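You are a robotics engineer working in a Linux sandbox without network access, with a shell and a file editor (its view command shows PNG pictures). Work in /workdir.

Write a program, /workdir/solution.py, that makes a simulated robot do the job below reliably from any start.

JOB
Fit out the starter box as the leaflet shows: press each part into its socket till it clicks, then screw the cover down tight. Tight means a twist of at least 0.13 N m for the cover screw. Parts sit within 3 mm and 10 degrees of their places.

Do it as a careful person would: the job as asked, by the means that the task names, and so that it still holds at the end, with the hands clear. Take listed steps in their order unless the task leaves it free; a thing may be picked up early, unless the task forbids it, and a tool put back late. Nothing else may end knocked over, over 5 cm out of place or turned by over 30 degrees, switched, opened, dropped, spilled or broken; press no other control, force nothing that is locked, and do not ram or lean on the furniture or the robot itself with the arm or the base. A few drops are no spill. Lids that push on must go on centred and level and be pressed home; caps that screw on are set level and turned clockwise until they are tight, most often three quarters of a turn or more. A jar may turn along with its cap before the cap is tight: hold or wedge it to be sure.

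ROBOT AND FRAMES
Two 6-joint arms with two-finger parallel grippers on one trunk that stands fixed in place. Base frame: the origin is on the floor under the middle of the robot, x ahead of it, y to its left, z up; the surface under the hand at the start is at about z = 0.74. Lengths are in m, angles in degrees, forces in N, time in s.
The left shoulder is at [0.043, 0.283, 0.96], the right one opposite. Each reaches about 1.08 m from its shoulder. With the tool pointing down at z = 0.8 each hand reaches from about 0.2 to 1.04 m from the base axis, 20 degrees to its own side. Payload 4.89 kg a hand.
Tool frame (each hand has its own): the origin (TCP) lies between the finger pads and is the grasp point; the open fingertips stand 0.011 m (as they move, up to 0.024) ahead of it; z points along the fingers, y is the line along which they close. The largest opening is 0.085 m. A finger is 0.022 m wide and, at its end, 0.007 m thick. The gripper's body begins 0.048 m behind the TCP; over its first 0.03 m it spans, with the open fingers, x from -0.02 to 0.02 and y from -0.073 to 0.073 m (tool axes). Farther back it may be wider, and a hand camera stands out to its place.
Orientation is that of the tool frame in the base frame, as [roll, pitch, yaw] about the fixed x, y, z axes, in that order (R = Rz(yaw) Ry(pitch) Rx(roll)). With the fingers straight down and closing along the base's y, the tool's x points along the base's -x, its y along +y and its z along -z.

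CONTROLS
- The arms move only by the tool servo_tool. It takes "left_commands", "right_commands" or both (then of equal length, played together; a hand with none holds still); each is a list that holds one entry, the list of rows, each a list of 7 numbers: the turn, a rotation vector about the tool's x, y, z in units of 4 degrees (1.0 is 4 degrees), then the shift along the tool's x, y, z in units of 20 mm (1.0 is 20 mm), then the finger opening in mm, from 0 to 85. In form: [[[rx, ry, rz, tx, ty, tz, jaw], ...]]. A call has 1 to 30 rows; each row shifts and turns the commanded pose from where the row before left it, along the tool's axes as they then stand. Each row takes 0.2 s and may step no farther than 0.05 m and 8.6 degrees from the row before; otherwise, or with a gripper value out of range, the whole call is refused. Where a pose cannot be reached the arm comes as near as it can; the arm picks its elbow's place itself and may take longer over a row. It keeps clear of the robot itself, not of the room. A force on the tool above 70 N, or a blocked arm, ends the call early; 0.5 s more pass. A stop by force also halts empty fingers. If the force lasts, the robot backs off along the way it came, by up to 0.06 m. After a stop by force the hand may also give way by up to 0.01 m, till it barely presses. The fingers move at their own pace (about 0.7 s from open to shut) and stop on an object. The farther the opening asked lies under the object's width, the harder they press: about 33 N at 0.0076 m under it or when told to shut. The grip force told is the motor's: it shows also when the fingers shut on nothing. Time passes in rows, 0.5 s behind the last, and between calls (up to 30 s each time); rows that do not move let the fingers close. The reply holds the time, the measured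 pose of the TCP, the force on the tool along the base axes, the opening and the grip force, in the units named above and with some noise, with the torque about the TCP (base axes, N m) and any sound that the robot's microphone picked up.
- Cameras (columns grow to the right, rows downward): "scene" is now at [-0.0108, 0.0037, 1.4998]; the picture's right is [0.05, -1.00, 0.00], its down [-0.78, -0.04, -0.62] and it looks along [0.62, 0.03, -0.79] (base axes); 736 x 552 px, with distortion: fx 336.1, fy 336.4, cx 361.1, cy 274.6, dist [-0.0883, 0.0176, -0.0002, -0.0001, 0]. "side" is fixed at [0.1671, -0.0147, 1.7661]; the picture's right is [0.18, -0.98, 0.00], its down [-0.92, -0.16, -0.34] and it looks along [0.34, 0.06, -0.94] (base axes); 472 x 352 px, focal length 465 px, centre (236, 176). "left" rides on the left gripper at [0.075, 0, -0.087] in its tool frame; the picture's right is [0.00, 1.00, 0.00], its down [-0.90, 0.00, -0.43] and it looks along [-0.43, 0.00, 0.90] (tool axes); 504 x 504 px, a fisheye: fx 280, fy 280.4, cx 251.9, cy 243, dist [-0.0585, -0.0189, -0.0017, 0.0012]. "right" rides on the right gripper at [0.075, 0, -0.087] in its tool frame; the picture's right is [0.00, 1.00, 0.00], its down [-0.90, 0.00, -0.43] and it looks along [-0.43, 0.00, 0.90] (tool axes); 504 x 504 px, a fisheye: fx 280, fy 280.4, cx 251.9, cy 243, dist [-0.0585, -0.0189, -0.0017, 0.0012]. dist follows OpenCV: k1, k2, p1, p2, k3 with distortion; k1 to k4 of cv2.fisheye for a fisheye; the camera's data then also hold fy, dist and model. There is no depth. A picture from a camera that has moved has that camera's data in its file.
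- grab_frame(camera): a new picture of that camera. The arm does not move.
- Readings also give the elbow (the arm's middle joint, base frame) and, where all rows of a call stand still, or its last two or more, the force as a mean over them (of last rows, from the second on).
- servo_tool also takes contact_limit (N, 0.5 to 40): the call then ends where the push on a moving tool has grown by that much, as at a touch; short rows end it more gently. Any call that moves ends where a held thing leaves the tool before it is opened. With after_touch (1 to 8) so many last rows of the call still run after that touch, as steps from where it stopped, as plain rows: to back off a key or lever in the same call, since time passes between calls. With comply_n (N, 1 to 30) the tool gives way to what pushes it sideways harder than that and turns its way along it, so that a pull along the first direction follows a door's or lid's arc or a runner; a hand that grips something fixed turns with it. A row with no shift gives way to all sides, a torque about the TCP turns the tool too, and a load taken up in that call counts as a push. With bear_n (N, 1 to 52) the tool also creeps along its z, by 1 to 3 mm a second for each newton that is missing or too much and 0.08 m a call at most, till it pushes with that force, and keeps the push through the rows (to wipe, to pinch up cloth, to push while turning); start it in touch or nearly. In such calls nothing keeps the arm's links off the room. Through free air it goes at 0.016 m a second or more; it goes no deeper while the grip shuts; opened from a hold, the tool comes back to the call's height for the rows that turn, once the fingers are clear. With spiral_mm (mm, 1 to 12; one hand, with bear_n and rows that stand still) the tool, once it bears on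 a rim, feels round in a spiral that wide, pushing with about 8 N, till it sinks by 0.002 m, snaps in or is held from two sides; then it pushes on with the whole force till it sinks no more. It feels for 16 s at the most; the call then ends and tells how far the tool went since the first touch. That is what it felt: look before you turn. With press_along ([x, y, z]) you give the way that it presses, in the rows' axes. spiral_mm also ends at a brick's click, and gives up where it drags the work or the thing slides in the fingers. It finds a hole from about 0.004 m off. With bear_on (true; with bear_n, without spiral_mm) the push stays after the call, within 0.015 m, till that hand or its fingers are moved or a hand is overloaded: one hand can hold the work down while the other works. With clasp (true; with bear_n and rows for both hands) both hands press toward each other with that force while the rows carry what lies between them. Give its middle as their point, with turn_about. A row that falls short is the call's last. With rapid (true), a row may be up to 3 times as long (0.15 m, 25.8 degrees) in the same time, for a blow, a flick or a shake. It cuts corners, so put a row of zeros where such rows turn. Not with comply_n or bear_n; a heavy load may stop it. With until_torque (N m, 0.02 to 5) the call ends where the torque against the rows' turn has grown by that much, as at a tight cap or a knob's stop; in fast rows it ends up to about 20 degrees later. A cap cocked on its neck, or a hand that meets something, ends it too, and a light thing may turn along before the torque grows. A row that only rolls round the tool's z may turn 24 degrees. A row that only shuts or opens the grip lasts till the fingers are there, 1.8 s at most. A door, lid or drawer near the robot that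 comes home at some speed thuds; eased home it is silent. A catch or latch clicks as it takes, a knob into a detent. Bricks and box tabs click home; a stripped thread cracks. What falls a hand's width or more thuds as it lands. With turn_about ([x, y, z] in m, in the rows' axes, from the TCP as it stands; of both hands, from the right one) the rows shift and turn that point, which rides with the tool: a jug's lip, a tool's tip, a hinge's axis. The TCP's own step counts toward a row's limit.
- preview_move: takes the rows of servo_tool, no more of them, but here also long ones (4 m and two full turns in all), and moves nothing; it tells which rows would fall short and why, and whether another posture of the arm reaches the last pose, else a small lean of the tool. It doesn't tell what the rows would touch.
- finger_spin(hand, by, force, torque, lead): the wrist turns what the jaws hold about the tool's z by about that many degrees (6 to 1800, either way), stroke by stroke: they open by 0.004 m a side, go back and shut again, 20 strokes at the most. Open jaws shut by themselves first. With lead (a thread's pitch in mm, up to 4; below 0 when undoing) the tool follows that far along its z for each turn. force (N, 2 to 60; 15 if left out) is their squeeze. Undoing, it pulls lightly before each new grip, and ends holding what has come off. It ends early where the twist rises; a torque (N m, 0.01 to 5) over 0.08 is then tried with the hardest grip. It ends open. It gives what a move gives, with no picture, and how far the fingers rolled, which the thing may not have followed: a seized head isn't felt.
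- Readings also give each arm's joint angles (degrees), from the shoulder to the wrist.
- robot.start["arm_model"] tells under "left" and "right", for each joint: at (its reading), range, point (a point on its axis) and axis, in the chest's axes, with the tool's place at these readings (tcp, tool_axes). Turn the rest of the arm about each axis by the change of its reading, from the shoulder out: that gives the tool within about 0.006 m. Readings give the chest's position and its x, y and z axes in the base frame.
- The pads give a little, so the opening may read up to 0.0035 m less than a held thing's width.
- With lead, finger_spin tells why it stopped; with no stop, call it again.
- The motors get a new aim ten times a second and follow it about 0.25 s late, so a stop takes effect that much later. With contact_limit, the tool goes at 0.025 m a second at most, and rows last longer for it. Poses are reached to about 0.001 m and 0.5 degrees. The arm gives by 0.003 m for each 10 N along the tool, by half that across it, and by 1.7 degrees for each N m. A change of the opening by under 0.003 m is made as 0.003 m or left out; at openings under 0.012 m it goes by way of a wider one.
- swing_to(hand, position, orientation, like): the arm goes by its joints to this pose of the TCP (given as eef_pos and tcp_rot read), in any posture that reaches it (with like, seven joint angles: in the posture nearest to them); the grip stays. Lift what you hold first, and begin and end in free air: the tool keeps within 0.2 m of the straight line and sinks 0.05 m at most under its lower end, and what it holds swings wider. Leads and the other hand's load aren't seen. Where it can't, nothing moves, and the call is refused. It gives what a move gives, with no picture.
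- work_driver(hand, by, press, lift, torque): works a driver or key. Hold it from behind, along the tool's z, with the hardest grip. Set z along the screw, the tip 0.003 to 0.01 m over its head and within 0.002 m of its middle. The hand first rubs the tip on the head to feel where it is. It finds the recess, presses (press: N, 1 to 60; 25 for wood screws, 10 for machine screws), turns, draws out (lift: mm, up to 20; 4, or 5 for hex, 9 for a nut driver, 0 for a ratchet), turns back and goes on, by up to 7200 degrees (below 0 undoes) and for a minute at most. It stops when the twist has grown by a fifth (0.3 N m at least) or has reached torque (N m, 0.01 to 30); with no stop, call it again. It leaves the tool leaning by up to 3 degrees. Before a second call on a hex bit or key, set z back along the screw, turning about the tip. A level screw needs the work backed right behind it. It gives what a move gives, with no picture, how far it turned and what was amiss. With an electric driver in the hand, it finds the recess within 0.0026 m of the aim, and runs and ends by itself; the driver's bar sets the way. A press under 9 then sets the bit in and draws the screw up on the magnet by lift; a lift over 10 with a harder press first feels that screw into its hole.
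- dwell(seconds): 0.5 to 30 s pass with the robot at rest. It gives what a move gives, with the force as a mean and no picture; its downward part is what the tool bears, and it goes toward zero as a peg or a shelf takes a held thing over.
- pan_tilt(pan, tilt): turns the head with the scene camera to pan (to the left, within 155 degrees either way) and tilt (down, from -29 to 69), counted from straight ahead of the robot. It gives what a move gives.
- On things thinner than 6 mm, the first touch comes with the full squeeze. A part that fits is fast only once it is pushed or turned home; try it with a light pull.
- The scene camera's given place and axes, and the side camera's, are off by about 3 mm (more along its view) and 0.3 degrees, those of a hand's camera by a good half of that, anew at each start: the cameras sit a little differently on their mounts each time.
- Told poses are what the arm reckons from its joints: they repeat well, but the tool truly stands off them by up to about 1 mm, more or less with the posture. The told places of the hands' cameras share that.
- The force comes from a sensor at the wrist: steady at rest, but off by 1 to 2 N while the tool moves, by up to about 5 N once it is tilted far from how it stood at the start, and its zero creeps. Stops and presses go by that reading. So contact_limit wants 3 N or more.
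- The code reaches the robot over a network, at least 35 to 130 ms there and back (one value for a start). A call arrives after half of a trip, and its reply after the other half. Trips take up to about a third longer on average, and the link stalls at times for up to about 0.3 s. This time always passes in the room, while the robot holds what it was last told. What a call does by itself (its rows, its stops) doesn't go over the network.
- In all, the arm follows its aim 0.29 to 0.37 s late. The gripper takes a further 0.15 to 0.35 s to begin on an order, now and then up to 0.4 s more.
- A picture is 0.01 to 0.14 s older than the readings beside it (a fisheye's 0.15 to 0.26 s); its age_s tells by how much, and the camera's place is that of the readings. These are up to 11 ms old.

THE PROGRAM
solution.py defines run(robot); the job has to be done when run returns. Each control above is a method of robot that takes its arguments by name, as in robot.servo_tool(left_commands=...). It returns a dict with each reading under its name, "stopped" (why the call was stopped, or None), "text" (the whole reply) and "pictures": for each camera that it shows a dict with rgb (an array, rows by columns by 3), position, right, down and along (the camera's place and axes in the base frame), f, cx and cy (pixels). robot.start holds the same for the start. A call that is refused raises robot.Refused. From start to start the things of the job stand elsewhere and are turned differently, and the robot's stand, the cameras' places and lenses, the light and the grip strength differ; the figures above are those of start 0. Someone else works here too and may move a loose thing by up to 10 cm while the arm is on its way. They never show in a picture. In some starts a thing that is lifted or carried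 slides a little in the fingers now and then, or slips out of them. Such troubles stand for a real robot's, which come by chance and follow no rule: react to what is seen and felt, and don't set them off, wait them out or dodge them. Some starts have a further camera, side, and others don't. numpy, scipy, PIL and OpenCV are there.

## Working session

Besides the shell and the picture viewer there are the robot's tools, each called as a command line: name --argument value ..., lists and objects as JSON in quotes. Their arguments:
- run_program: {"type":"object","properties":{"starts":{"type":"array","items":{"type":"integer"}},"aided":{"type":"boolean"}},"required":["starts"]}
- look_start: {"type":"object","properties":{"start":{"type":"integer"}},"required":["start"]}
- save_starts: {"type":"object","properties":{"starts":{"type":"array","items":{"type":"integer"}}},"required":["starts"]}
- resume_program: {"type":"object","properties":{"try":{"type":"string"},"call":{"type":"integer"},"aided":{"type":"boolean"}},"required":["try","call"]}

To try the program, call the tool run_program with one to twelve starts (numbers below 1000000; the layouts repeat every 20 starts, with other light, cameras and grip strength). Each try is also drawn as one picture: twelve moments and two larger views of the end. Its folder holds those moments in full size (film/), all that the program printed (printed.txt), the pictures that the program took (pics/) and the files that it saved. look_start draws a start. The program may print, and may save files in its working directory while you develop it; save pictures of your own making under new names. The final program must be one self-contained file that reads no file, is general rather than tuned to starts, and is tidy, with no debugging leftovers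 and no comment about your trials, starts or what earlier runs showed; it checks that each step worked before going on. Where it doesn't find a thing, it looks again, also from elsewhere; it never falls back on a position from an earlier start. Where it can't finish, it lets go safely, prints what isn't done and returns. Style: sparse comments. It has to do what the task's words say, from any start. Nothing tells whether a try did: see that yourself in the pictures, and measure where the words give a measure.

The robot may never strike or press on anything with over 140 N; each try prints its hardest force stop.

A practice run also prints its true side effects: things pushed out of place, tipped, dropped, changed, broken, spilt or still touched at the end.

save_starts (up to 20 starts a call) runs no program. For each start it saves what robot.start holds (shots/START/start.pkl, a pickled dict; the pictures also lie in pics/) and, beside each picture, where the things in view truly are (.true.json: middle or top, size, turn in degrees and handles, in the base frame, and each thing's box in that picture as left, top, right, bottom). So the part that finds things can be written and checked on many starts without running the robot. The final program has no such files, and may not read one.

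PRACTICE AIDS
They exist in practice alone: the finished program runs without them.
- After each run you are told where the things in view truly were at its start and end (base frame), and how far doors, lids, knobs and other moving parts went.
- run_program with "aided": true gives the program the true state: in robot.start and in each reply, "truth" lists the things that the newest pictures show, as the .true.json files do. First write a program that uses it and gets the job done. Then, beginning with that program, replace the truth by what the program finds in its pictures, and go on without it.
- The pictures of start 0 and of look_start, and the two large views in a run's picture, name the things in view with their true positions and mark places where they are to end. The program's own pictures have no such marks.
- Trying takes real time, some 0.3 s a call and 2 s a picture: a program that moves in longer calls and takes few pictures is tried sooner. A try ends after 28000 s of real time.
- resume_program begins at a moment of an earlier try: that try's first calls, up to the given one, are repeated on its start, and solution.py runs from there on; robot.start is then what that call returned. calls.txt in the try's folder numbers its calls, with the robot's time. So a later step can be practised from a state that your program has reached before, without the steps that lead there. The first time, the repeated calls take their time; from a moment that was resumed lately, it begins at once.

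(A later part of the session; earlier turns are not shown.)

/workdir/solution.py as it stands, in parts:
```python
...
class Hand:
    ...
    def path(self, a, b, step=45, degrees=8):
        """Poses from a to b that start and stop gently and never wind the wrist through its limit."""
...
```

run_program --starts '[205,206,207,208,209]'

```text
start 205: the program ran to its end; ended at 2097 s after 734 calls; force stops 0; side effects: none; picture: runs/044_start205/film.png
truly, at the start (base frame, m): starter cover middle [0.62, 0.24, 0.798], turned 0.0 degrees; start capacitor middle [0.715, -0.105, 0.774], turned -150.0 degrees; air switch middle [0.716, -0.303, 0.771], turned -7.0 degrees; start relay middle [0.735, -0.379, 0.751], turned 152.0 degrees; surge module middle [0.776, -0.252, 0.749], turned 15.0 degrees; overload breaker middle [0.721, -0.011, 0.765], turned 148.0 degrees; red jumper middle [0.536, -0.374, 0.752], turned -5.0 degrees; yellow jumper middle [0.569, -0.383, 0.752], turned -127.0 degrees; green jumper middle [0.549, -0.234, 0.764], turned 119.0 degrees; cartridge fuse middle [0.62, -0.267, 0.768], turned 0.0 degrees; cartridge fuse middle [0.62, -0.321, 0.768], turned 0.0 degrees; cover screw middle [0.548, 0.142, 0.772], turned -90.0 degrees; cover screw middle [0.548, -0.16, 0.772], turned -90.0 degrees; starter base middle [0.595, -0.005, 0.793], turned -90.0 degrees; starter kit board middle [0.62, -0.005, 0.755], turned -90.0 degrees; shop towel middle [0.696, -0.532, 0.756], its own corners [[0.722, -0.554, 0.741], [0.756, -0.465, 0.772], [0.716, -0.425, 0.741], [0.598, -0.639, 0.741]], 27% lying open
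truly, at the end (base frame, m): starter cover middle [0.595, -0.005, 0.812], turned -90.0 degrees; start capacitor middle [0.625, 0.059, 0.795], turned 100.0 degrees; air switch middle [0.618, 0.005, 0.784], turned -90.0 degrees; start relay middle [0.623, -0.043, 0.787], turned -90.0 degrees; surge module middle [0.625, -0.079, 0.79], turned 90.0 degrees; overload breaker middle [0.562, -0.082, 0.788], turned -90.0 degrees; red jumper middle [0.561, 0.005, 0.781], turned 90.0 degrees; yellow jumper middle [0.561, -0.023, 0.781], turned -90.0 degrees; green jumper middle [0.561, -0.051, 0.781], turned -90.0 degrees; cartridge fuse middle [0.551, 0.053, 0.78], turned -90.0 degrees; cartridge fuse middle [0.58, 0.053, 0.78], turned 90.0 degrees; cover screw middle [0.595, 0.093, 0.834], turned -110.0 degrees; cover screw middle [0.595, -0.103, 0.834], turned 21.0 degrees; crumpled work shirt middle [0.679, 0.482, 0.786], its own corners (two of the hem, then the upper outer ends) [[0.636, 0.384, 0.742], [0.654, 0.415, 0.741], [0.718, 0.385, 0.771], [0.704, 0.386, 0.744]], the middle of its top edge [0.7, 0.54, 0.819], 13% lying open
All parts are in and the cover is screwed down.

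start 206: the program ran to its end; ended at 2704 s after 964 calls; force stops 0; side effects: none; picture: runs/044_start206/film.png
truly, at the start (base frame, m): starter cover middle [0.57, 0.29, 0.798], turned 0.0 degrees; start capacitor middle [0.737, -0.261, 0.757], turned -103.0 degrees; air switch middle [0.636, -0.11, 0.771], turned -128.0 degrees; start relay middle [0.685, -0.331, 0.751], turned -135.0 degrees; surge module middle [0.578, -0.317, 0.761], turned -90.0 degrees; overload breaker middle [0.661, -0.228, 0.765], turned -174.0 degrees; red jumper middle [0.454, -0.032, 0.764], turned -179.0 degrees; yellow jumper middle [0.473, -0.303, 0.764], turned -74.0 degrees; green jumper middle [0.452, -0.124, 0.764], turned 177.0 degrees; cartridge fuse middle [0.57, -0.217, 0.768], turned 0.0 degrees; cartridge fuse middle [0.57, -0.271, 0.768], turned 0.0 degrees; cover screw middle [0.498, 0.192, 0.772], turned -90.0 degrees; cover screw middle [0.498, -0.11, 0.772], turned -90.0 degrees; starter base middle [0.545, 0.045, 0.793], turned -90.0 degrees; starter kit board middle [0.57, 0.045, 0.755], turned -90.0 degrees; shop towel middle [0.646, -0.483, 0.756], its own corners [[0.672, -0.504, 0.741], [0.706, -0.416, 0.772], [0.666, -0.375, 0.741], [0.547, -0.589, 0.741]], 27% lying open
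truly, at the end (base frame, m): starter cover middle [0.545, 0.045, 0.812], turned -90.0 degrees; start capacitor middle [0.575, 0.109, 0.795], turned -55.0 degrees; air switch middle [0.569, 0.055, 0.784], turned -89.0 degrees; start relay middle [0.574, 0.007, 0.787], turned -90.0 degrees; surge module middle [0.575, -0.029, 0.79], turned 90.0 degrees; overload breaker middle [0.512, -0.032, 0.788], turned 90.0 degrees; red jumper middle [0.511, 0.055, 0.781], turned 90.0 degrees; yellow jumper middle [0.511, 0.027, 0.781], turned 90.0 degrees; green jumper middle [0.511, -0.001, 0.781], turned -90.0 degrees; cartridge fuse middle [0.501, 0.103, 0.78], turned 90.0 degrees; cartridge fuse middle [0.53, 0.103, 0.78], turned -90.0 degrees; cover screw middle [0.545, 0.143, 0.834], turned -167.0 degrees; cover screw middle [0.545, -0.053, 0.834], turned 1.0 degrees; crumpled work shirt middle [0.629, 0.532, 0.786], its own corners (two of the hem, then the upper outer ends) [[0.586, 0.433, 0.742], [0.605, 0.465, 0.741], [0.669, 0.435, 0.771], [0.655, 0.436, 0.744]], the middle of its top edge [0.65, 0.59, 0.819], 13% lying open; shop towel middle [0.646, -0.483, 0.756], its own corners [[0.672, -0.504, 0.741], [0.706, -0.416, 0.772], [0.666, -0.375, 0.741], [0.547, -0.589, 0.741]], 27% lying open
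breaker: it slipped out of the fingers
relay: it slipped out of the fingers
surge module: it slipped out of the fingers
All parts are in and the cover is screwed down.

start 207: the program ran to its end; ended at 2296 s after 803 calls; force stops 0; side effects: none; picture: runs/044_start207/film.png
truly, at the start (base frame, m): starter cover middle [0.57, 0.34, 0.798], turned 0.0 degrees; start capacitor middle [0.733, -0.166, 0.757], turned -23.0 degrees; air switch middle [0.667, 0.094, 0.771], turned -31.0 degrees; start relay middle [0.552, -0.11, 0.768], turned -103.0 degrees; surge module middle [0.65, 0.001, 0.766], turned 95.0 degrees; overload breaker middle [0.725, -0.022, 0.748], turned 164.0 degrees; red jumper middle [0.504, -0.122, 0.764], turned 12.0 degrees; yellow jumper middle [0.438, 0.068, 0.75], turned 163.0 degrees; green jumper middle [0.433, -0.274, 0.747], turned -132.0 degrees; cartridge fuse middle [0.57, -0.167, 0.768], turned 0.0 degrees; cartridge fuse middle [0.57, -0.221, 0.768], turned 0.0 degrees; cover screw middle [0.498, 0.242, 0.772], turned -90.0 degrees; cover screw middle [0.498, -0.06, 0.772], turned -90.0 degrees; starter base middle [0.545, 0.095, 0.793], turned -90.0 degrees; starter kit board middle [0.57, 0.095, 0.755], turned -90.0 degrees; starter box leaflet middle [0.835, 0.161, 0.873], turned -87.0 degrees
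truly, at the end (base frame, m): starter cover middle [0.544, 0.096, 0.812], turned 90.0 degrees; start capacitor middle [0.575, 0.159, 0.795], turned 58.0 degrees; air switch middle [0.569, 0.105, 0.783], turned -90.0 degrees; start relay middle [0.573, 0.057, 0.787], turned -90.0 degrees; surge module middle [0.575, 0.021, 0.79], turned -90.0 degrees; overload breaker middle [0.512, 0.018, 0.788], turned -90.0 degrees; red jumper middle [0.511, 0.105, 0.781], turned -90.0 degrees; yellow jumper middle [0.511, 0.077, 0.781], turned -90.0 degrees; green jumper middle [0.511, 0.049, 0.781], turned 90.0 degrees; cartridge fuse middle [0.501, 0.153, 0.78], turned -90.0 degrees; cartridge fuse middle [0.53, 0.153, 0.78], turned 90.0 degrees; cover screw middle [0.545, 0.193, 0.834], turned 101.0 degrees; cover screw middle [0.545, -0.003, 0.834], turned -23.0 degrees; crumpled work shirt middle [0.629, 0.582, 0.786], its own corners (two of the hem, then the upper outer ends) [[0.586, 0.483, 0.742], [0.605, 0.515, 0.741], [0.669, 0.485, 0.771], [0.655, 0.486, 0.744]], the middle of its top edge [0.65, 0.64, 0.819], 13% lying open; shop towel middle [0.646, -0.433, 0.756], its own corners [[0.672, -0.454, 0.741], [0.706, -0.366, 0.772], [0.666, -0.325, 0.741], [0.547, -0.539, 0.741]], 27% lying open
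All parts are in and the cover is screwed down.

start 208: the program ran to its end; ended at 2325 s after 794 calls; force stops 0; side effects: none; picture: runs/044_start208/film.png
truly, at the start (base frame, m): starter cover middle [0.57, 0.24, 0.798], turned 0.0 degrees; start capacitor middle [0.679, -0.384, 0.757], turned -56.0 degrees; air switch middle [0.71, -0.314, 0.755], turned -19.0 degrees; start relay middle [0.745, -0.22, 0.751], turned 18.0 degrees; surge module middle [0.657, -0.098, 0.766], turned 158.0 degrees; overload breaker middle [0.646, -0.256, 0.765], turned 155.0 degrees; red jumper middle [0.404, -0.152, 0.747], turned -131.0 degrees; yellow jumper middle [0.457, -0.364, 0.757], turned -90.0 degrees; green jumper middle [0.41, -0.188, 0.747], turned -98.0 degrees; cartridge fuse middle [0.57, -0.267, 0.768], turned 0.0 degrees; cartridge fuse middle [0.57, -0.321, 0.768], turned 0.0 degrees; cover screw middle [0.498, 0.142, 0.772], turned -90.0 degrees; cover screw middle [0.498, -0.16, 0.772], turned -90.0 degrees; starter base middle [0.545, -0.005, 0.793], turned -90.0 degrees; starter box leaflet middle [0.816, 0.059, 0.873], turned -86.0 degrees; starter kit board middle [0.57, -0.005, 0.755], turned -90.0 degrees
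truly, at the end (base frame, m): starter cover middle [0.544, -0.005, 0.812], turned -90.0 degrees; start capacitor middle [0.575, 0.059, 0.795], turned -109.0 degrees; air switch middle [0.569, 0.005, 0.784], turned -91.0 degrees; start relay middle [0.573, -0.043, 0.787], turned -90.0 degrees; surge module middle [0.575, -0.078, 0.79], turned -90.0 degrees; overload breaker middle [0.512, -0.082, 0.788], turned -89.0 degrees; red jumper middle [0.511, 0.005, 0.781], turned 90.0 degrees; yellow jumper middle [0.511, -0.023, 0.781], turned 90.0 degrees; green jumper middle [0.511, -0.051, 0.781], turned -90.0 degrees; cartridge fuse middle [0.501, 0.053, 0.78], turned 90.0 degrees; cartridge fuse middle [0.53, 0.053, 0.78], turned 90.0 degrees; cover screw middle [0.545, 0.093, 0.834], turned 99.0 degrees; cover screw middle [0.545, -0.103, 0.834], turned 166.0 degrees; crumpled work shirt middle [0.629, 0.482, 0.786], its own corners (two of the hem, then the upper outer ends) [[0.586, 0.384, 0.742], [0.604, 0.415, 0.741], [0.668, 0.385, 0.771], [0.654, 0.386, 0.744]], the middle of its top edge [0.65, 0.54, 0.819], 13% lying open; shop towel middle [0.646, -0.532, 0.756], its own corners [[0.672, -0.554, 0.741], [0.706, -0.465, 0.772], [0.666, -0.425, 0.741], [0.548, -0.639, 0.741]], 27% lying open
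capacitor: it slipped out of the fingers
surge module: it slipped out of the fingers
All parts are in and the cover is screwed down.

start 209: the program ran to its end; ended at 2408 s after 818 calls; force stops 0; side effects: none; picture: runs/044_start209/film.png
truly, at the start (base frame, m): starter cover middle [0.62, 0.29, 0.798], turned 0.0 degrees; start capacitor middle [0.77, -0.314, 0.757], turned -76.0 degrees; air switch middle [0.632, -0.332, 0.755], turned -155.0 degrees; start relay middle [0.717, -0.052, 0.768], turned -66.0 degrees; surge module middle [0.638, -0.174, 0.766], turned 96.0 degrees; overload breaker middle [0.719, -0.012, 0.765], turned -174.0 degrees; red jumper middle [0.485, -0.057, 0.747], turned 166.0 degrees; yellow jumper middle [0.527, -0.236, 0.764], turned 112.0 degrees; green jumper middle [0.478, -0.168, 0.747], turned 101.0 degrees; cartridge fuse middle [0.62, -0.217, 0.768], turned 0.0 degrees; cartridge fuse middle [0.62, -0.271, 0.768], turned 0.0 degrees; cover screw middle [0.548, 0.192, 0.772], turned -90.0 degrees; cover screw middle [0.548, -0.11, 0.772], turned -90.0 degrees; starter base middle [0.595, 0.045, 0.793], turned -90.0 degrees; starter kit board middle [0.62, 0.045, 0.755], turned -90.0 degrees; shop towel middle [0.696, -0.483, 0.756], its own corners [[0.722, -0.504, 0.741], [0.756, -0.416, 0.772], [0.716, -0.375, 0.741], [0.597, -0.589, 0.741]], 27% lying open
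truly, at the end (base frame, m): starter cover middle [0.595, 0.045, 0.812], turned 90.0 degrees; start capacitor middle [0.625, 0.109, 0.795], turned -99.0 degrees; air switch middle [0.618, 0.055, 0.784], turned -89.0 degrees; start relay middle [0.623, 0.007, 0.787], turned -90.0 degrees; surge module middle [0.625, -0.029, 0.79], turned -90.0 degrees; overload breaker middle [0.562, -0.032, 0.788], turned 90.0 degrees; red jumper middle [0.561, 0.055, 0.781], turned -90.0 degrees; yellow jumper middle [0.561, 0.027, 0.781], turned 90.0 degrees; green jumper middle [0.561, -0.001, 0.781], turned 90.0 degrees; cartridge fuse middle [0.551, 0.103, 0.78], turned 90.0 degrees; cartridge fuse middle [0.58, 0.103, 0.78], turned 90.0 degrees; cover screw middle [0.595, 0.143, 0.834], turned 106.0 degrees; cover screw middle [0.595, -0.053, 0.834], turned -85.0 degrees; crumpled work shirt middle [0.679, 0.532, 0.786], its own corners (two of the hem, then the upper outer ends) [[0.636, 0.433, 0.742], [0.655, 0.465, 0.741], [0.719, 0.435, 0.771], [0.705, 0.436, 0.744]], the middle of its top edge [0.7, 0.59, 0.819], 13% lying open; shop towel middle [0.696, -0.483, 0.756], its own corners [[0.722, -0.504, 0.741], [0.756, -0.416, 0.772], [0.716, -0.375, 0.741], [0.597, -0.589, 0.741]], 27% lying open
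surge module: it slipped out of the fingers
surge module: it has shifted in the fingers
surge module: it slipped out of the fingers
All parts are in and the cover is screwed down.
```

```bash
cd /workdir && grep -n "finger_spin" solution.py && sed -n '/def tighten/,/^    def /p' solution.py | head -60; sed -n 1480,1620p solution.py
```

```text
1517:            hand.read(self.robot.finger_spin(hand=hand.side, by=1800, force=15, torque=TWIST, lead=0.8))
    def tighten(self, hand, screw):
        """Turn the gripped screw down till the twist is reached, give it a last firm turn, and see that it has sunk."""
        hand.held, hand.jaw = None, screw.gripped + 11
        screw.T = home = raised(self.base.T @ screw.seat, -5)
        for _ in range(4):
            hand.read(self.robot.finger_spin(hand=hand.side, by=1800, force=15, torque=TWIST, lead=0.8))
            if hand.stopped:
                break
        tight = 'twist' in (hand.stopped or '')
        if tight:
            stroke = hand.T @ spin(np.arange(-20, 1, 4)[:, None] * Z)
            hand.run(stroke[::-1])
            hand.set_jaw(0)
            hand.run(stroke, until_torque=0.3)
            hand.set_jaw(screw.gripped + 11)
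        hand.go(raised(hand.T, 45))
        if tight:
            shots = self.close_ups(hand, screw)
            there = not self.missing(screw, shots)
            if self.in_place(screw, -2.5) if self.identify(screw, shots) else there:
                screw.seated, screw.T = True, home

    def advance(self, part):
        hand.go(raised(hand.T, 45))

    def press_plug(self, hand, part):
        """Feel the held plug into its socket and press it home. A round one is turned till its key finds the slot."""
        hand.bear(25, spiral_mm=3)
        start = part.T
        for twist in (0, 2.5, -2.5, 5, -5) if part.round and len(part.twins) == 1 else (0,):
            if not hand.clicked:
                if twist:
                    free = raised(start, 2)
                    lifted, turned = pose(free[:3, 3], part.T[:3, :3]), nudged(free, np.r_[0, 0, 0, twist * Z])
                    hand.run([T @ hand.hold for T in (lifted, lifted, free, turned, turned)])
                hand.bear(30 if twist else 36)

    def install(self, hand, part, move):
        self.pick_up(hand, part, move)
        high = self.bring_in(hand, part, move.goal)
        if part in self.plugs:
            self.press_plug(hand, part)
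        elif high > 2.5 or part in self.screws:
            hand.bear(10, spiral_mm=3)
        if part in self.screws and hand.T[:3, 2] @ self.base.T[:3, 2] < -0.998 and self.in_place(part, 2.5):
            return self.tighten(hand, part)
        self.let_go(hand)
        if part in self.fuses and not hand.clicked:
            self.press_home(hand, part)
        if part in self.fuses + self.plugs:
            if hand.clicked:
                part.seated, part.T = True, move.goal
            else:
                self.review_base(hand)

    def tighten(self, hand, screw):
        """Turn the gripped screw down till the twist is reached, give it a last firm turn, and see that it has sunk."""
        hand.held, hand.jaw = None, screw.gripped + 11
        screw.T = home = raised(self.base.T @ screw.seat, -5)
        for _ in range(4):
            hand.read(self.robot.finger_spin(hand=hand.side, by=1800, force=15, torque=TWIST, lead=0.8))
            if hand.stopped:
                break
        tight = 'twist' in (hand.stopped or '')
        if tight:
            stroke = hand.T @ spin(np.arange(-20, 1, 4)[:, None] * Z)
            hand.run(stroke[::-1])
            hand.set_jaw(0)
            hand.run(stroke, until_torque=0.3)
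            hand.set_jaw(screw.gripped + 11)
        hand.go(raised(hand.T, 45))
        if tight:
            shots = self.close_ups(hand, screw)
            there = not self.missing(screw, shots)
            if self.in_place(screw, -2.5) if self.identify(screw, shots) else there:
                screw.seated, screw.T = True, home

    def advance(self, part):
        """Look at the part and take the next step towards its being home."""
        hand = self.locate(part)
        clicked = part not in self.screws and any(h.clicked for h in self.hands)
        if self.in_place(part, 2) and (clicked or part is self.cover):
            part.seated = True
        elif part in self.fuses + self.plugs and self.in_place(part, 6) and not part.pressed:
            self.press_home(hand, part)
        elif part in self.screws and self.in_place(part, 3):
            part.T = pose(part.T[:3, 3], self.base.T[:3, :3])
            move = self.choose(hand, part, self.seats(part, part.lean))
            if not move:
                raise Setback('there is no room to turn it')
            self.grip(hand, part, move)
            self.tighten(hand, part)
        else:
            for lean in (part.lean, 50) if part in self.screws else (part.lean,):
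                for worker in sorted(self.hands, key=lambda h: h is not hand):
                    move = self.choose(worker, part, self.seats(part, lean))
                    if move:
                        return self.install(worker, part, move)
            if not self.set_aside(hand, part):
                self.make_room(part)
            part.mishaps += 0.5

    def recover(self):
        """Get the hands free and empty."""
        for hand in self.hands:
            if hand.held and (hand.clicked or self.in_place(hand.held, 3)):
                self.let_go(hand)
            elif self.local(hand.T)[2] < 140:
                hand.go(raised(hand.T, 40))
            if hand.held:
                places, merits = self.rests(hand.held)(hand.hold[:3, :3])
                try:
                    self.set_down(hand, places[np.argmax(merits + 20 * np.minimum(hand.ease(places @ hand.hold), 0.2))])
                finally:
                    if hand.held:
                        self.let_go(hand)

    def fit_in(self, part):
        upset = self.left.clicked = self.right.clicked = False
        for _ in range(30):
            try:
                if upset:
                    self.recover()
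                upset = False
                self.advance(part)
                if part.seated:
                    return
            except (Setback, self.robot.Refused) as why:
                print(f'{part.name}: {why}')
                upset, part.mishaps = True, part.mishaps + 1
        raise Setback(f'the {part.name} could not be put in')

    def inspect(self):
        """Look the fitted base over before it is covered."""
        shots = self.review_base(self.left)
        for part in self.fuses + self.plugs:
            if self.missing(part, shots):
                self.locate(part)
                if not self.in_place(part, 3):
                    part.seated = False
                    self.fit_in(part)

    def work(self):
        self.survey()
        for part in self.parts:
            if part is self.cover:
                self.inspect()
            self.fit_in(part)


def run(robot):
    job = Job(robot)
    try:
        job.work()
        job.turn_to(None)
    except Exception as why:
        print(f'Stopped: {why}')
        try:
            job.recover()
            job.turn_to(None)
        except Exception as why:
            print(f'The hands could not be cleared: {why}')
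    undone = [part.name for part in job.parts if not part.seated]
    print('Not done: ' + ', '.join(undone) if undone else 'All parts are in and the cover is screwed down.')
```

run_program --starts '[210,211,212,213,214]'

```text
start 210: the program ran to its end; ended at 2256 s after 768 calls; force stops 0; side effects: none; picture: runs/045_start210/film.png
truly, at the start (base frame, m): starter cover middle [0.57, 0.29, 0.798], turned 0.0 degrees; start capacitor middle [0.713, -0.305, 0.757], turned 6.0 degrees; air switch middle [0.648, -0.114, 0.771], turned -45.0 degrees; start relay middle [0.627, -0.353, 0.756], turned -74.0 degrees; surge module middle [0.577, -0.337, 0.749], turned 73.0 degrees; overload breaker middle [0.72, -0.236, 0.748], turned -7.0 degrees; red jumper middle [0.479, -0.163, 0.764], turned 82.0 degrees; yellow jumper middle [0.46, -0.224, 0.764], turned 63.0 degrees; green jumper middle [0.425, -0.121, 0.747], turned 5.0 degrees; cartridge fuse middle [0.57, -0.217, 0.768], turned 0.0 degrees; cartridge fuse middle [0.57, -0.271, 0.768], turned 0.0 degrees; cover screw middle [0.498, 0.192, 0.772], turned -90.0 degrees; cover screw middle [0.498, -0.11, 0.772], turned -90.0 degrees; shop towel middle [0.646, -0.483, 0.756], its own corners [[0.672, -0.504, 0.741], [0.706, -0.416, 0.772], [0.666, -0.375, 0.741], [0.547, -0.589, 0.741]], 27% lying open; starter base middle [0.545, 0.045, 0.793], turned -90.0 degrees; starter kit board middle [0.57, 0.045, 0.755], turned -90.0 degrees
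truly, at the end (base frame, m): starter cover middle [0.545, 0.045, 0.812], turned -90.0 degrees; start capacitor middle [0.575, 0.108, 0.795], turned -22.0 degrees; air switch middle [0.569, 0.055, 0.783], turned -91.0 degrees; start relay middle [0.573, 0.007, 0.787], turned -90.0 degrees; surge module middle [0.575, -0.029, 0.79], turned -90.0 degrees; overload breaker middle [0.512, -0.033, 0.788], turned 90.0 degrees; red jumper middle [0.511, 0.055, 0.781], turned 90.0 degrees; yellow jumper middle [0.511, 0.027, 0.781], turned 90.0 degrees; green jumper middle [0.511, -0.001, 0.781], turned -90.0 degrees; cartridge fuse middle [0.501, 0.103, 0.78], turned -90.0 degrees; cartridge fuse middle [0.53, 0.103, 0.78], turned -90.0 degrees; cover screw middle [0.545, 0.143, 0.834], turned 54.0 degrees; cover screw middle [0.545, -0.053, 0.834], turned 137.0 degrees; crumpled work shirt middle [0.629, 0.532, 0.786], its own corners (two of the hem, then the upper outer ends) [[0.586, 0.433, 0.742], [0.605, 0.465, 0.741], [0.669, 0.435, 0.771], [0.655, 0.436, 0.744]], the middle of its top edge [0.65, 0.59, 0.819], 13% lying open; shop towel middle [0.646, -0.483, 0.756], its own corners [[0.672, -0.504, 0.741], [0.706, -0.416, 0.772], [0.666, -0.375, 0.741], [0.547, -0.589, 0.741]], 27% lying open
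All parts are in and the cover is screwed down.

start 211: the program ran to its end; ended at 2220 s after 744 calls; force stops 0; side effects: none; picture: runs/045_start211/film.png
truly, at the start (base frame, m): starter cover middle [0.57, 0.29, 0.798], turned 0.0 degrees; start capacitor middle [0.666, -0.046, 0.774], turned -167.0 degrees; air switch middle [0.642, -0.11, 0.771], turned 17.0 degrees; start relay middle [0.685, -0.252, 0.768], turned 19.0 degrees; surge module middle [0.665, 0.046, 0.766], turned 122.0 degrees; overload breaker middle [0.636, -0.188, 0.765], turned -173.0 degrees; red jumper middle [0.436, -0.231, 0.747], turned 105.0 degrees; yellow jumper middle [0.413, -0.125, 0.747], turned 61.0 degrees; green jumper middle [0.515, -0.315, 0.752], turned -104.0 degrees; cartridge fuse middle [0.57, -0.217, 0.768], turned 0.0 degrees; cartridge fuse middle [0.57, -0.271, 0.768], turned 0.0 degrees; cover screw middle [0.498, 0.192, 0.772], turned -90.0 degrees; cover screw middle [0.498, -0.11, 0.772], turned -90.0 degrees; shop towel middle [0.646, -0.483, 0.756], its own corners [[0.672, -0.504, 0.741], [0.706, -0.416, 0.772], [0.666, -0.375, 0.741], [0.547, -0.589, 0.741]], 27% lying open; starter base middle [0.545, 0.045, 0.793], turned -90.0 degrees; starter kit board middle [0.57, 0.045, 0.755], turned -90.0 degrees
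truly, at the end (base frame, m): starter cover middle [0.544, 0.046, 0.812], turned -90.0 degrees; start capacitor middle [0.575, 0.109, 0.795], turned -111.0 degrees; air switch middle [0.569, 0.055, 0.783], turned -91.0 degrees; start relay middle [0.573, 0.007, 0.787], turned -90.0 degrees; surge module middle [0.575, -0.029, 0.79], turned 91.0 degrees; overload breaker middle [0.512, -0.032, 0.788], turned 90.0 degrees; red jumper middle [0.511, 0.055, 0.781], turned -90.0 degrees; yellow jumper middle [0.511, 0.027, 0.781], turned -90.0 degrees; green jumper middle [0.511, -0.001, 0.781], turned -90.0 degrees; cartridge fuse middle [0.501, 0.103, 0.78], turned -90.0 degrees; cartridge fuse middle [0.53, 0.103, 0.78], turned 90.0 degrees; cover screw middle [0.545, 0.143, 0.834], turned -167.0 degrees; cover screw middle [0.545, -0.053, 0.834], turned 78.0 degrees; crumpled work shirt middle [0.629, 0.532, 0.786], its own corners (two of the hem, then the upper outer ends) [[0.586, 0.433, 0.742], [0.605, 0.465, 0.741], [0.669, 0.435, 0.771], [0.655, 0.436, 0.744]], the middle of its top edge [0.65, 0.59, 0.819], 13% lying open; shop towel middle [0.646, -0.483, 0.756], its own corners [[0.672, -0.504, 0.741], [0.706, -0.416, 0.772], [0.666, -0.375, 0.741], [0.547, -0.589, 0.741]], 27% lying open
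All parts are in and the cover is screwed down.

start 212: the program ran to its end; ended at 2073 s after 699 calls; force stops 0; side effects: none; picture: runs/045_start212/film.png
truly, at the start (base frame, m): starter cover middle [0.57, 0.19, 0.798], turned 0.0 degrees; start capacitor middle [0.64, -0.215, 0.783], turned -90.0 degrees; air switch middle [0.662, -0.292, 0.771], turned -92.0 degrees; start relay middle [0.712, -0.339, 0.751], turned -170.0 degrees; surge module middle [0.722, -0.4, 0.749], turned -118.0 degrees; overload breaker middle [0.564, -0.289, 0.765], turned -171.0 degrees; red jumper middle [0.476, -0.288, 0.764], turned 106.0 degrees; yellow jumper middle [0.409, -0.173, 0.747], turned -139.0 degrees; green jumper middle [0.4, -0.309, 0.747], turned 137.0 degrees; cartridge fuse middle [0.57, -0.317, 0.768], turned 0.0 degrees; cartridge fuse middle [0.57, -0.371, 0.768], turned 0.0 degrees; cover screw middle [0.498, 0.092, 0.772], turned -90.0 degrees; cover screw middle [0.498, -0.21, 0.772], turned -90.0 degrees; shop towel middle [0.646, -0.582, 0.756], its own corners [[0.672, -0.604, 0.741], [0.706, -0.515, 0.772], [0.666, -0.475, 0.741], [0.548, -0.689, 0.741]], 27% lying open; starter base middle [0.545, -0.055, 0.793], turned -90.0 degrees; starter kit board middle [0.57, -0.055, 0.755], turned -90.0 degrees
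truly, at the end (base frame, m): starter cover middle [0.545, -0.055, 0.812], turned 90.0 degrees; start capacitor middle [0.575, 0.009, 0.795], turned -55.0 degrees; air switch middle [0.569, -0.045, 0.784], turned -91.0 degrees; start relay middle [0.573, -0.093, 0.787], turned -90.0 degrees; surge module middle [0.574, -0.128, 0.791], turned 89.0 degrees; overload breaker middle [0.512, -0.132, 0.788], turned 90.0 degrees; red jumper middle [0.511, -0.045, 0.781], turned -90.0 degrees; yellow jumper middle [0.511, -0.073, 0.781], turned 90.0 degrees; green jumper middle [0.511, -0.101, 0.781], turned 90.0 degrees; cartridge fuse middle [0.501, 0.003, 0.78], turned 90.0 degrees; cartridge fuse middle [0.53, 0.003, 0.78], turned 90.0 degrees; cover screw middle [0.545, 0.043, 0.834], turned 34.0 degrees; cover screw middle [0.545, -0.153, 0.834], turned -10.0 degrees; crumpled work shirt middle [0.629, 0.432, 0.786], its own corners (two of the hem, then the upper outer ends) [[0.586, 0.334, 0.742], [0.605, 0.365, 0.741], [0.668, 0.335, 0.771], [0.654, 0.336, 0.744]], the middle of its top edge [0.65, 0.49, 0.819], 13% lying open; shop towel middle [0.646, -0.582, 0.756], its own corners [[0.672, -0.604, 0.741], [0.706, -0.515, 0.772], [0.666, -0.475, 0.741], [0.548, -0.689, 0.741]], 27% lying open
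All parts are in and the cover is screwed down.

start 213: the program ran to its end; ended at 2514 s after 882 calls; force stops 0; side effects: none; picture: runs/045_start213/film.png
truly, at the start (base frame, m): starter cover middle [0.67, 0.34, 0.798], turned 0.0 degrees; start capacitor middle [0.658, -0.111, 0.774], turned 8.0 degrees; air switch middle [0.807, -0.18, 0.762], turned -104.0 degrees; start relay middle [0.779, -0.306, 0.751], turned 108.0 degrees; surge module middle [0.748, 0.038, 0.766], turned -108.0 degrees; overload breaker middle [0.755, -0.015, 0.765], turned 170.0 degrees; red jumper middle [0.518, -0.058, 0.747], turned -78.0 degrees; yellow jumper middle [0.529, -0.15, 0.752], turned 178.0 degrees; green jumper middle [0.508, -0.16, 0.747], turned 7.0 degrees; cartridge fuse middle [0.67, -0.167, 0.768], turned 0.0 degrees; cartridge fuse middle [0.67, -0.221, 0.768], turned 0.0 degrees; cover screw middle [0.598, 0.242, 0.772], turned -90.0 degrees; cover screw middle [0.598, -0.06, 0.772], turned -90.0 degrees; shop towel middle [0.746, -0.433, 0.756], its own corners [[0.772, -0.454, 0.741], [0.806, -0.366, 0.772], [0.766, -0.325, 0.741], [0.647, -0.539, 0.741]], 27% lying open; starter base middle [0.645, 0.095, 0.793], turned -90.0 degrees; starter kit board middle [0.67, 0.095, 0.755], turned -90.0 degrees
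truly, at the end (base frame, m): starter cover middle [0.645, 0.095, 0.812], turned 90.0 degrees; start capacitor middle [0.675, 0.159, 0.795], turned -50.0 degrees; air switch middle [0.669, 0.105, 0.783], turned -90.0 degrees; start relay middle [0.673, 0.057, 0.787], turned -90.0 degrees; surge module middle [0.675, 0.021, 0.79], turned 90.0 degrees; overload breaker middle [0.612, 0.019, 0.788], turned 90.0 degrees; red jumper middle [0.611, 0.105, 0.781], turned 90.0 degrees; yellow jumper middle [0.611, 0.077, 0.781], turned 90.0 degrees; green jumper middle [0.611, 0.049, 0.781], turned 90.0 degrees; cartridge fuse middle [0.601, 0.153, 0.78], turned -90.0 degrees; cartridge fuse middle [0.63, 0.153, 0.78], turned -90.0 degrees; cover screw middle [0.645, 0.193, 0.834], turned 114.0 degrees; cover screw middle [0.645, -0.003, 0.834], turned 61.0 degrees
fuse: it slipped out of the fingers
relay: it slipped out of the fingers
All parts are in and the cover is screwed down.

start 214: the program ran to its end; ended at 2142 s after 732 calls; force stops 0; side effects: none; picture: runs/045_start214/film.png
truly, at the start (base frame, m): starter cover middle [0.62, 0.24, 0.798], turned 0.0 degrees; start capacitor middle [0.762, -0.251, 0.766], turned 4.0 degrees; air switch middle [0.608, -0.172, 0.771], turned 94.0 degrees; start relay middle [0.691, -0.382, 0.751], turned 2.0 degrees; surge module middle [0.764, -0.299, 0.756], turned 11.0 degrees; overload breaker middle [0.627, -0.381, 0.748], turned 110.0 degrees; red jumper middle [0.521, -0.345, 0.764], turned -113.0 degrees; yellow jumper middle [0.5, -0.307, 0.764], turned 179.0 degrees; green jumper middle [0.529, -0.21, 0.764], turned 169.0 degrees; cartridge fuse middle [0.62, -0.267, 0.768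], turned 0.0 degrees; cartridge fuse middle [0.62, -0.321, 0.768], turned 0.0 degrees; cover screw middle [0.548, 0.142, 0.772], turned -90.0 degrees; cover screw middle [0.548, -0.16, 0.772], turned -90.0 degrees; starter base middle [0.595, -0.005, 0.793], turned -90.0 degrees; starter kit board middle [0.62, -0.005, 0.755], turned -90.0 degrees; starter box leaflet middle [0.897, -0.001, 0.873], turned -89.0 degrees
truly, at the end (base frame, m): starter cover middle [0.595, -0.005, 0.812], turned 90.0 degrees; start capacitor middle [0.625, 0.059, 0.795], turned -163.0 degrees; air switch middle [0.618, 0.005, 0.784], turned -90.0 degrees; start relay middle [0.623, -0.043, 0.787], turned -90.0 degrees; surge module middle [0.625, -0.079, 0.79], turned -90.0 degrees; overload breaker middle [0.562, -0.082, 0.788], turned -90.0 degrees; red jumper middle [0.561, 0.005, 0.781], turned 90.0 degrees; yellow jumper middle [0.561, -0.023, 0.781], turned -90.0 degrees; green jumper middle [0.561, -0.051, 0.781], turned 90.0 degrees; cartridge fuse middle [0.551, 0.053, 0.78], turned -90.0 degrees; cartridge fuse middle [0.58, 0.053, 0.78], turned -90.0 degrees; cover screw middle [0.595, 0.093, 0.834], turned 62.0 degrees; cover screw middle [0.595, -0.103, 0.834], turned -68.0 degrees; crumpled work shirt middle [0.679, 0.482, 0.786], its own corners (two of the hem, then the upper outer ends) [[0.636, 0.383, 0.742], [0.655, 0.415, 0.741], [0.719, 0.385, 0.771], [0.705, 0.386, 0.744]], the middle of its top edge [0.7, 0.54, 0.819], 13% lying open
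All parts are in and the cover is screwed down.
```

run_program --starts '[215,216,217,218,219]'

```text
start 215: the program ran to its end; ended at 2416 s after 817 calls; force stops 0; side effects: none; picture: runs/046_start215/film.png
truly, at the start (base frame, m): starter cover middle [0.62, 0.24, 0.798], turned 0.0 degrees; start capacitor middle [0.688, -0.237, 0.774], turned -166.0 degrees; air switch middle [0.656, -0.392, 0.755], turned 89.0 degrees; start relay middle [0.682, -0.289, 0.768], turned -76.0 degrees; surge module middle [0.754, -0.347, 0.758], turned -3.0 degrees; overload breaker middle [0.702, -0.109, 0.765], turned 156.0 degrees; red jumper middle [0.457, -0.35, 0.747], turned -41.0 degrees; yellow jumper middle [0.486, -0.26, 0.747], turned 101.0 degrees; green jumper middle [0.56, -0.203, 0.764], turned -82.0 degrees; cartridge fuse middle [0.62, -0.267, 0.768], turned 0.0 degrees; cartridge fuse middle [0.62, -0.321, 0.768], turned 0.0 degrees; cover screw middle [0.548, 0.142, 0.772], turned -90.0 degrees; cover screw middle [0.548, -0.16, 0.772], turned -90.0 degrees; starter base middle [0.595, -0.005, 0.793], turned -90.0 degrees; starter kit board middle [0.62, -0.005, 0.755], turned -90.0 degrees; shop towel middle [0.696, -0.532, 0.756], its own corners [[0.722, -0.554, 0.741], [0.756, -0.465, 0.772], [0.716, -0.425, 0.741], [0.598, -0.639, 0.741]], 27% lying open
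truly, at the end (base frame, m): starter cover middle [0.596, -0.005, 0.812], turned 90.0 degrees; start capacitor middle [0.625, 0.059, 0.795], turned 138.0 degrees; air switch middle [0.619, 0.005, 0.784], turned -91.0 degrees; start relay middle [0.623, -0.043, 0.787], turned -90.0 degrees; surge module middle [0.625, -0.078, 0.79], turned 90.0 degrees; overload breaker middle [0.562, -0.081, 0.788], turned -90.0 degrees; red jumper middle [0.561, 0.006, 0.781], turned 90.0 degrees; yellow jumper middle [0.561, -0.022, 0.781], turned -90.0 degrees; green jumper middle [0.561, -0.05, 0.781], turned 90.0 degrees; cartridge fuse middle [0.551, 0.054, 0.78], turned 90.0 degrees; cartridge fuse middle [0.58, 0.054, 0.78], turned 90.0 degrees; cover screw middle [0.595, 0.094, 0.834], turned -108.0 degrees; cover screw middle [0.595, -0.102, 0.834], turned -120.0 degrees; crumpled work shirt middle [0.679, 0.482, 0.786], its own corners (two of the hem, then the upper outer ends) [[0.636, 0.384, 0.742], [0.654, 0.415, 0.741], [0.718, 0.385, 0.771], [0.704, 0.386, 0.744]], the middle of its top edge [0.7, 0.54, 0.819], 13% lying open
breaker: it slipped out of the fingers
relay: it slipped out of the fingers
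surge module: it slipped out of the fingers
All parts are in and the cover is screwed down.

start 216: the program ran to its end; ended at 2118 s after 742 calls; force stops 0; side effects: none; picture: runs/046_start216/film.png
truly, at the start (base frame, m): starter cover middle [0.57, 0.29, 0.798], turned 0.0 degrees; start capacitor middle [0.646, -0.148, 0.774], turned 175.0 degrees; air switch middle [0.716, -0.258, 0.755], turned -28.0 degrees; start relay middle [0.712, -0.328, 0.751], turned 45.0 degrees; surge module middle [0.636, -0.09, 0.766], turned 45.0 degrees; overload breaker middle [0.564, -0.34, 0.748], turned -66.0 degrees; red jumper middle [0.49, -0.238, 0.764], turned 18.0 degrees; yellow jumper middle [0.408, -0.149, 0.747], turned -57.0 degrees; green jumper middle [0.426, -0.04, 0.747], turned 91.0 degrees; cartridge fuse middle [0.57, -0.217, 0.768], turned 0.0 degrees; cartridge fuse middle [0.57, -0.271, 0.768], turned 0.0 degrees; cover screw middle [0.498, 0.192, 0.772], turned -90.0 degrees; cover screw middle [0.498, -0.11, 0.772], turned -90.0 degrees; starter box leaflet middle [0.842, 0.077, 0.873], turned -85.0 degrees; shop towel middle [0.646, -0.483, 0.756], its own corners [[0.672, -0.504, 0.741], [0.706, -0.416, 0.772], [0.666, -0.375, 0.741], [0.547, -0.589, 0.741]], 27% lying open; starter base middle [0.545, 0.045, 0.793], turned -90.0 degrees
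truly, at the end (base frame, m): starter cover middle [0.545, 0.045, 0.812], turned 90.0 degrees; start capacitor middle [0.575, 0.109, 0.795], turned 171.0 degrees; air switch middle [0.569, 0.055, 0.784], turned -90.0 degrees; start relay middle [0.573, 0.007, 0.787], turned -90.0 degrees; surge module middle [0.574, -0.029, 0.791], turned 90.0 degrees; overload breaker middle [0.512, -0.032, 0.788], turned 90.0 degrees; red jumper middle [0.511, 0.055, 0.781], turned -90.0 degrees; yellow jumper middle [0.511, 0.027, 0.781], turned -90.0 degrees; green jumper middle [0.511, -0.001, 0.781], turned -90.0 degrees; cartridge fuse middle [0.501, 0.103, 0.78], turned 90.0 degrees; cartridge fuse middle [0.53, 0.103, 0.78], turned -90.0 degrees; cover screw middle [0.545, 0.143, 0.834], turned -139.0 degrees; cover screw middle [0.545, -0.053, 0.834], turned 39.0 degrees; crumpled work shirt middle [0.629, 0.532, 0.786], its own corners (two of the hem, then the upper outer ends) [[0.586, 0.433, 0.742], [0.605, 0.465, 0.741], [0.669, 0.435, 0.771], [0.655, 0.436, 0.744]], the middle of its top edge [0.65, 0.59, 0.819], 13% lying open; shop towel middle [0.646, -0.483, 0.756], its own corners [[0.672, -0.504, 0.741], [0.706, -0.416, 0.772], [0.666, -0.375, 0.741], [0.547, -0.589, 0.741]], 27% lying open
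All parts are in and the cover is screwed down.

start 217: the program ran to its end; ended at 2213 s after 763 calls; force stops 0; side effects: none; picture: runs/046_start217/film.png
truly, at the start (base frame, m): starter cover middle [0.62, 0.24, 0.798], turned 0.0 degrees; start capacitor middle [0.713, -0.024, 0.774], turned -113.0 degrees; air switch middle [0.606, -0.165, 0.771], turned -53.0 degrees; start relay middle [0.792, -0.31, 0.751], turned -150.0 degrees; surge module middle [0.668, -0.388, 0.749], turned 44.0 degrees; overload breaker middle [0.668, -0.148, 0.765], turned 170.0 degrees; red jumper middle [0.467, -0.341, 0.747], turned 121.0 degrees; yellow jumper middle [0.456, -0.116, 0.747], turned -169.0 degrees; green jumper middle [0.477, -0.226, 0.747], turned 32.0 degrees; cartridge fuse middle [0.62, -0.267, 0.768], turned 0.0 degrees; cartridge fuse middle [0.62, -0.321, 0.768], turned 0.0 degrees; cover screw middle [0.548, 0.142, 0.772], turned -90.0 degrees; cover screw middle [0.548, -0.16, 0.772], turned -90.0 degrees; starter base middle [0.595, -0.005, 0.793], turned -90.0 degrees; starter kit board middle [0.62, -0.005, 0.755], turned -90.0 degrees; shop towel middle [0.696, -0.533, 0.756], its own corners [[0.722, -0.554, 0.741], [0.756, -0.466, 0.772], [0.716, -0.425, 0.741], [0.597, -0.639, 0.741]], 27% lying open
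truly, at the end (base frame, m): starter cover middle [0.596, -0.004, 0.812], turned 90.0 degrees; start capacitor middle [0.625, 0.06, 0.795], turned -91.0 degrees; air switch middle [0.619, 0.006, 0.784], turned -90.0 degrees; start relay middle [0.623, -0.042, 0.787], turned -90.0 degrees; surge module middle [0.625, -0.078, 0.79], turned 91.0 degrees; overload breaker middle [0.562, -0.081, 0.788], turned 90.0 degrees; red jumper middle [0.561, 0.006, 0.781], turned 90.0 degrees; yellow jumper middle [0.561, -0.022, 0.781], turned 90.0 degrees; green jumper middle [0.561, -0.05, 0.781], turned 90.0 degrees; cartridge fuse middle [0.551, 0.054, 0.78], turned 90.0 degrees; cartridge fuse middle [0.58, 0.054, 0.78], turned -90.0 degrees; cover screw middle [0.595, 0.094, 0.834], turned -88.0 degrees; cover screw middle [0.595, -0.102, 0.834], turned -64.0 degrees; crumpled work shirt middle [0.679, 0.482, 0.786], its own corners (two of the hem, then the upper outer ends) [[0.636, 0.383, 0.742], [0.655, 0.415, 0.741], [0.719, 0.385, 0.771], [0.705, 0.386, 0.744]], the middle of its top edge [0.7, 0.54, 0.819], 13% lying open
fuse: it slipped out of the fingers
All parts are in and the cover is screwed down.

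start 218: the program ran to its end; ended at 2282 s after 737 calls; force stops 0; side effects: none; picture: runs/046_start218/film.png
truly, at the start (base frame, m): starter cover middle [0.561, 0.199, 0.798], turned 0.0 degrees; start capacitor middle [0.661, -0.154, 0.774], turned 138.0 degrees; air switch middle [0.667, -0.293, 0.771], turned 0.0 degrees; start relay middle [0.591, -0.45, 0.751], turned -74.0 degrees; surge module middle [0.734, -0.393, 0.749], turned -142.0 degrees; overload breaker middle [0.604, -0.215, 0.765], turned -178.0 degrees; red jumper middle [0.451, -0.267, 0.764], turned 171.0 degrees; yellow jumper middle [0.434, -0.116, 0.747], turned 107.0 degrees; green jumper middle [0.423, -0.199, 0.747], turned 7.0 degrees; cartridge fuse middle [0.57, -0.317, 0.768], turned 0.0 degrees; cartridge fuse middle [0.57, -0.371, 0.768], turned 0.0 degrees; cover screw middle [0.498, 0.092, 0.772], turned -90.0 degrees; cover screw middle [0.498, -0.21, 0.772], turned -90.0 degrees; starter base middle [0.545, -0.055, 0.793], turned -90.0 degrees; starter kit board middle [0.57, -0.055, 0.755], turned -90.0 degrees; shop towel middle [0.646, -0.582, 0.756], its own corners [[0.672, -0.604, 0.741], [0.706, -0.515, 0.772], [0.666, -0.475, 0.741], [0.548, -0.689, 0.741]], 27% lying open
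truly, at the end (base frame, m): starter cover middle [0.545, -0.055, 0.812], turned -90.0 degrees; start capacitor middle [0.575, 0.009, 0.795], turned -158.0 degrees; air switch middle [0.569, -0.045, 0.784], turned -90.0 degrees; start relay middle [0.573, -0.093, 0.787], turned -89.0 degrees; surge module middle [0.575, -0.129, 0.79], turned -90.0 degrees; overload breaker middle [0.512, -0.132, 0.788], turned 91.0 degrees; red jumper middle [0.511, -0.045, 0.781], turned 90.0 degrees; yellow jumper middle [0.511, -0.073, 0.781], turned -90.0 degrees; green jumper middle [0.511, -0.101, 0.781], turned -90.0 degrees; cartridge fuse middle [0.501, 0.003, 0.78], turned -90.0 degrees; cartridge fuse middle [0.53, 0.003, 0.78], turned -90.0 degrees; cover screw middle [0.545, 0.043, 0.834], turned 100.0 degrees; cover screw middle [0.545, -0.153, 0.834], turned -82.0 degrees; crumpled work shirt middle [0.629, 0.432, 0.786], its own corners (two of the hem, then the upper outer ends) [[0.586, 0.334, 0.742], [0.605, 0.365, 0.741], [0.668, 0.335, 0.771], [0.654, 0.336, 0.744]], the middle of its top edge [0.65, 0.49, 0.819], 13% lying open; shop towel middle [0.646, -0.582, 0.756], its own corners [[0.672, -0.604, 0.741], [0.706, -0.515, 0.772], [0.666, -0.475, 0.741], [0.548, -0.689, 0.741]], 27% lying open
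All parts are in and the cover is screwed down.

start 219: the program ran to its end; ended at 2928 s after 1048 calls; force stops 0; side effects: none; picture: runs/046_start219/film.png
truly, at the start (base frame, m): starter cover middle [0.62, 0.39, 0.798], turned 0.0 degrees; start capacitor middle [0.718, 0.173, 0.774], turned 122.0 degrees; air switch middle [0.713, -0.109, 0.771], turned -71.0 degrees; start relay middle [0.723, -0.199, 0.768], turned -99.0 degrees; surge module middle [0.697, -0.029, 0.766], turned 73.0 degrees; overload breaker middle [0.648, -0.075, 0.765], turned -179.0 degrees; red jumper middle [0.49, 0.075, 0.756], turned 180.0 degrees; yellow jumper middle [0.459, -0.036, 0.747], turned -137.0 degrees; green jumper middle [0.474, 0.006, 0.752], turned -173.0 degrees; cartridge fuse middle [0.62, -0.117, 0.768], turned 0.0 degrees; cartridge fuse middle [0.62, -0.171, 0.768], turned 0.0 degrees; cover screw middle [0.548, 0.292, 0.772], turned -90.0 degrees; cover screw middle [0.548, -0.01, 0.772], turned -90.0 degrees; shop towel middle [0.696, -0.383, 0.756], its own corners [[0.722, -0.404, 0.741], [0.756, -0.316, 0.772], [0.716, -0.275, 0.741], [0.597, -0.489, 0.741]], 27% lying open; starter base middle [0.595, 0.145, 0.793], turned -90.0 degrees; starter kit board middle [0.62, 0.145, 0.755], turned -90.0 degrees
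truly, at the end (base frame, m): starter cover middle [0.596, 0.145, 0.812], turned 90.0 degrees; start capacitor middle [0.625, 0.209, 0.795], turned 72.0 degrees; air switch middle [0.619, 0.155, 0.785], turned -89.0 degrees; start relay middle [0.623, 0.107, 0.787], turned -90.0 degrees; surge module middle [0.625, 0.071, 0.79], turned 90.0 degrees; overload breaker middle [0.562, 0.067, 0.788], turned -90.0 degrees; red jumper middle [0.561, 0.155, 0.781], turned 90.0 degrees; yellow jumper middle [0.561, 0.127, 0.781], turned -90.0 degrees; green jumper middle [0.561, 0.099, 0.781], turned -90.0 degrees; cartridge fuse middle [0.551, 0.203, 0.78], turned 90.0 degrees; cartridge fuse middle [0.58, 0.203, 0.78], turned -90.0 degrees; cover screw middle [0.595, 0.243, 0.834], turned 41.0 degrees; cover screw middle [0.595, 0.047, 0.834], turned -151.0 degrees
air switch: it slipped out of the fingers
surge module: it slipped out of the fingers
All parts are in and the cover is screwed down.
```

```bash
cd /workdir && cmp solution.py tmp/final_v2.py && for d in runs/046_start219 runs/046_start215 runs/043_start200; do echo $d; grep -A5 finger_spin $d/calls.txt; done
python - <<'E'
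import glob, cv2, numpy as np, os
rows=[]
for d in sorted(glob.glob('runs/04[3-6]_start*')):
    ps=sorted(glob.glob(d+'/pics/*.png'), key=lambda p:int(os.path.basename(p).split('_')[0]))
    im=cv2.imread(ps[-2]); im=cv2.resize(im[20:330,60:444],None,fx=0.85,fy=0.85)
    cv2.putText(im,d.split('start')[1],(5,22),0,0.8,(0,255,255),2); rows.append(im)
cv2.imwrite('tmp/a.png',np.vstack([np.hstack(rows[i:i+5]) for i in range(0,20,5)]))
E
grep -c "slipped\|left the tool" runs/04[3-6]_start*/printed.txt
```

```text
runs/046_start219
984 2539.3 s finger_spin
985 2601.2 s finger_spin
986 2625.5 s finger_spin
987 2627.5 s servo_tool
988 2628.9 s servo_tool
989 2631.6 s servo_tool
990 2633.0 s servo_tool
991 2634.4 s servo_tool
--
1031 2795.9 s finger_spin
1032 2856.8 s finger_spin
1033 2890.6 s finger_spin
1034 2892.5 s servo_tool
1035 2894.1 s servo_tool
1036 2896.1 s servo_tool
1037 2897.4 s servo_tool
1038 2898.8 s servo_tool
runs/046_start215
754 2010.7 s finger_spin
755 2075.6 s finger_spin
756 2111.6 s finger_spin
757 2113.6 s servo_tool
758 2115.2 s servo_tool
759 2117.1 s servo_tool
760 2118.7 s servo_tool
761 2120.1 s servo_tool
--
800 2275.5 s finger_spin
801 2340.4 s finger_spin
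802 2377.6 s finger_spin
803 2379.6 s servo_tool
804 2381.4 s servo_tool
805 2383.9 s servo_tool
806 2385.3 s servo_tool
807 2386.7 s servo_tool
runs/043_start200
841 2302.5 s finger_spin
842 2365.5 s finger_spin
843 2402.0 s finger_spin
844 2404.0 s servo_tool
845 2405.6 s servo_tool
846 2408.0 s servo_tool
847 2409.4 s servo_tool
848 2410.8 s servo_tool
--
980 2813.9 s finger_spin
981 2876.5 s finger_spin
982 2912.8 s finger_spin
983 2914.8 s servo_tool
984 2916.4 s servo_tool
985 2917.5 s servo_tool
986 2918.9 s servo_tool
987 2920.3 s servo_tool
runs/043_start200/printed.txt:3
runs/043_start201/printed.txt:0
runs/043_start202/printed.txt:4
runs/043_start203/printed.txt:0
runs/043_start204/printed.txt:0
runs/044_start205/printed.txt:0
runs/044_start206/printed.txt:3
runs/044_start207/printed.txt:0
runs/044_start208/printed.txt:2
runs/044_start209/printed.txt:2
runs/045_start210/printed.txt:0
runs/045_start211/printed.txt:0
runs/045_start212/printed.txt:0
runs/045_start213/printed.txt:2
runs/045_start214/printed.txt:0
runs/046_start215/printed.txt:3
runs/046_start216/printed.txt:0
runs/046_start217/printed.txt:1
runs/046_start218/printed.txt:0
runs/046_start219/printed.txt:2
```

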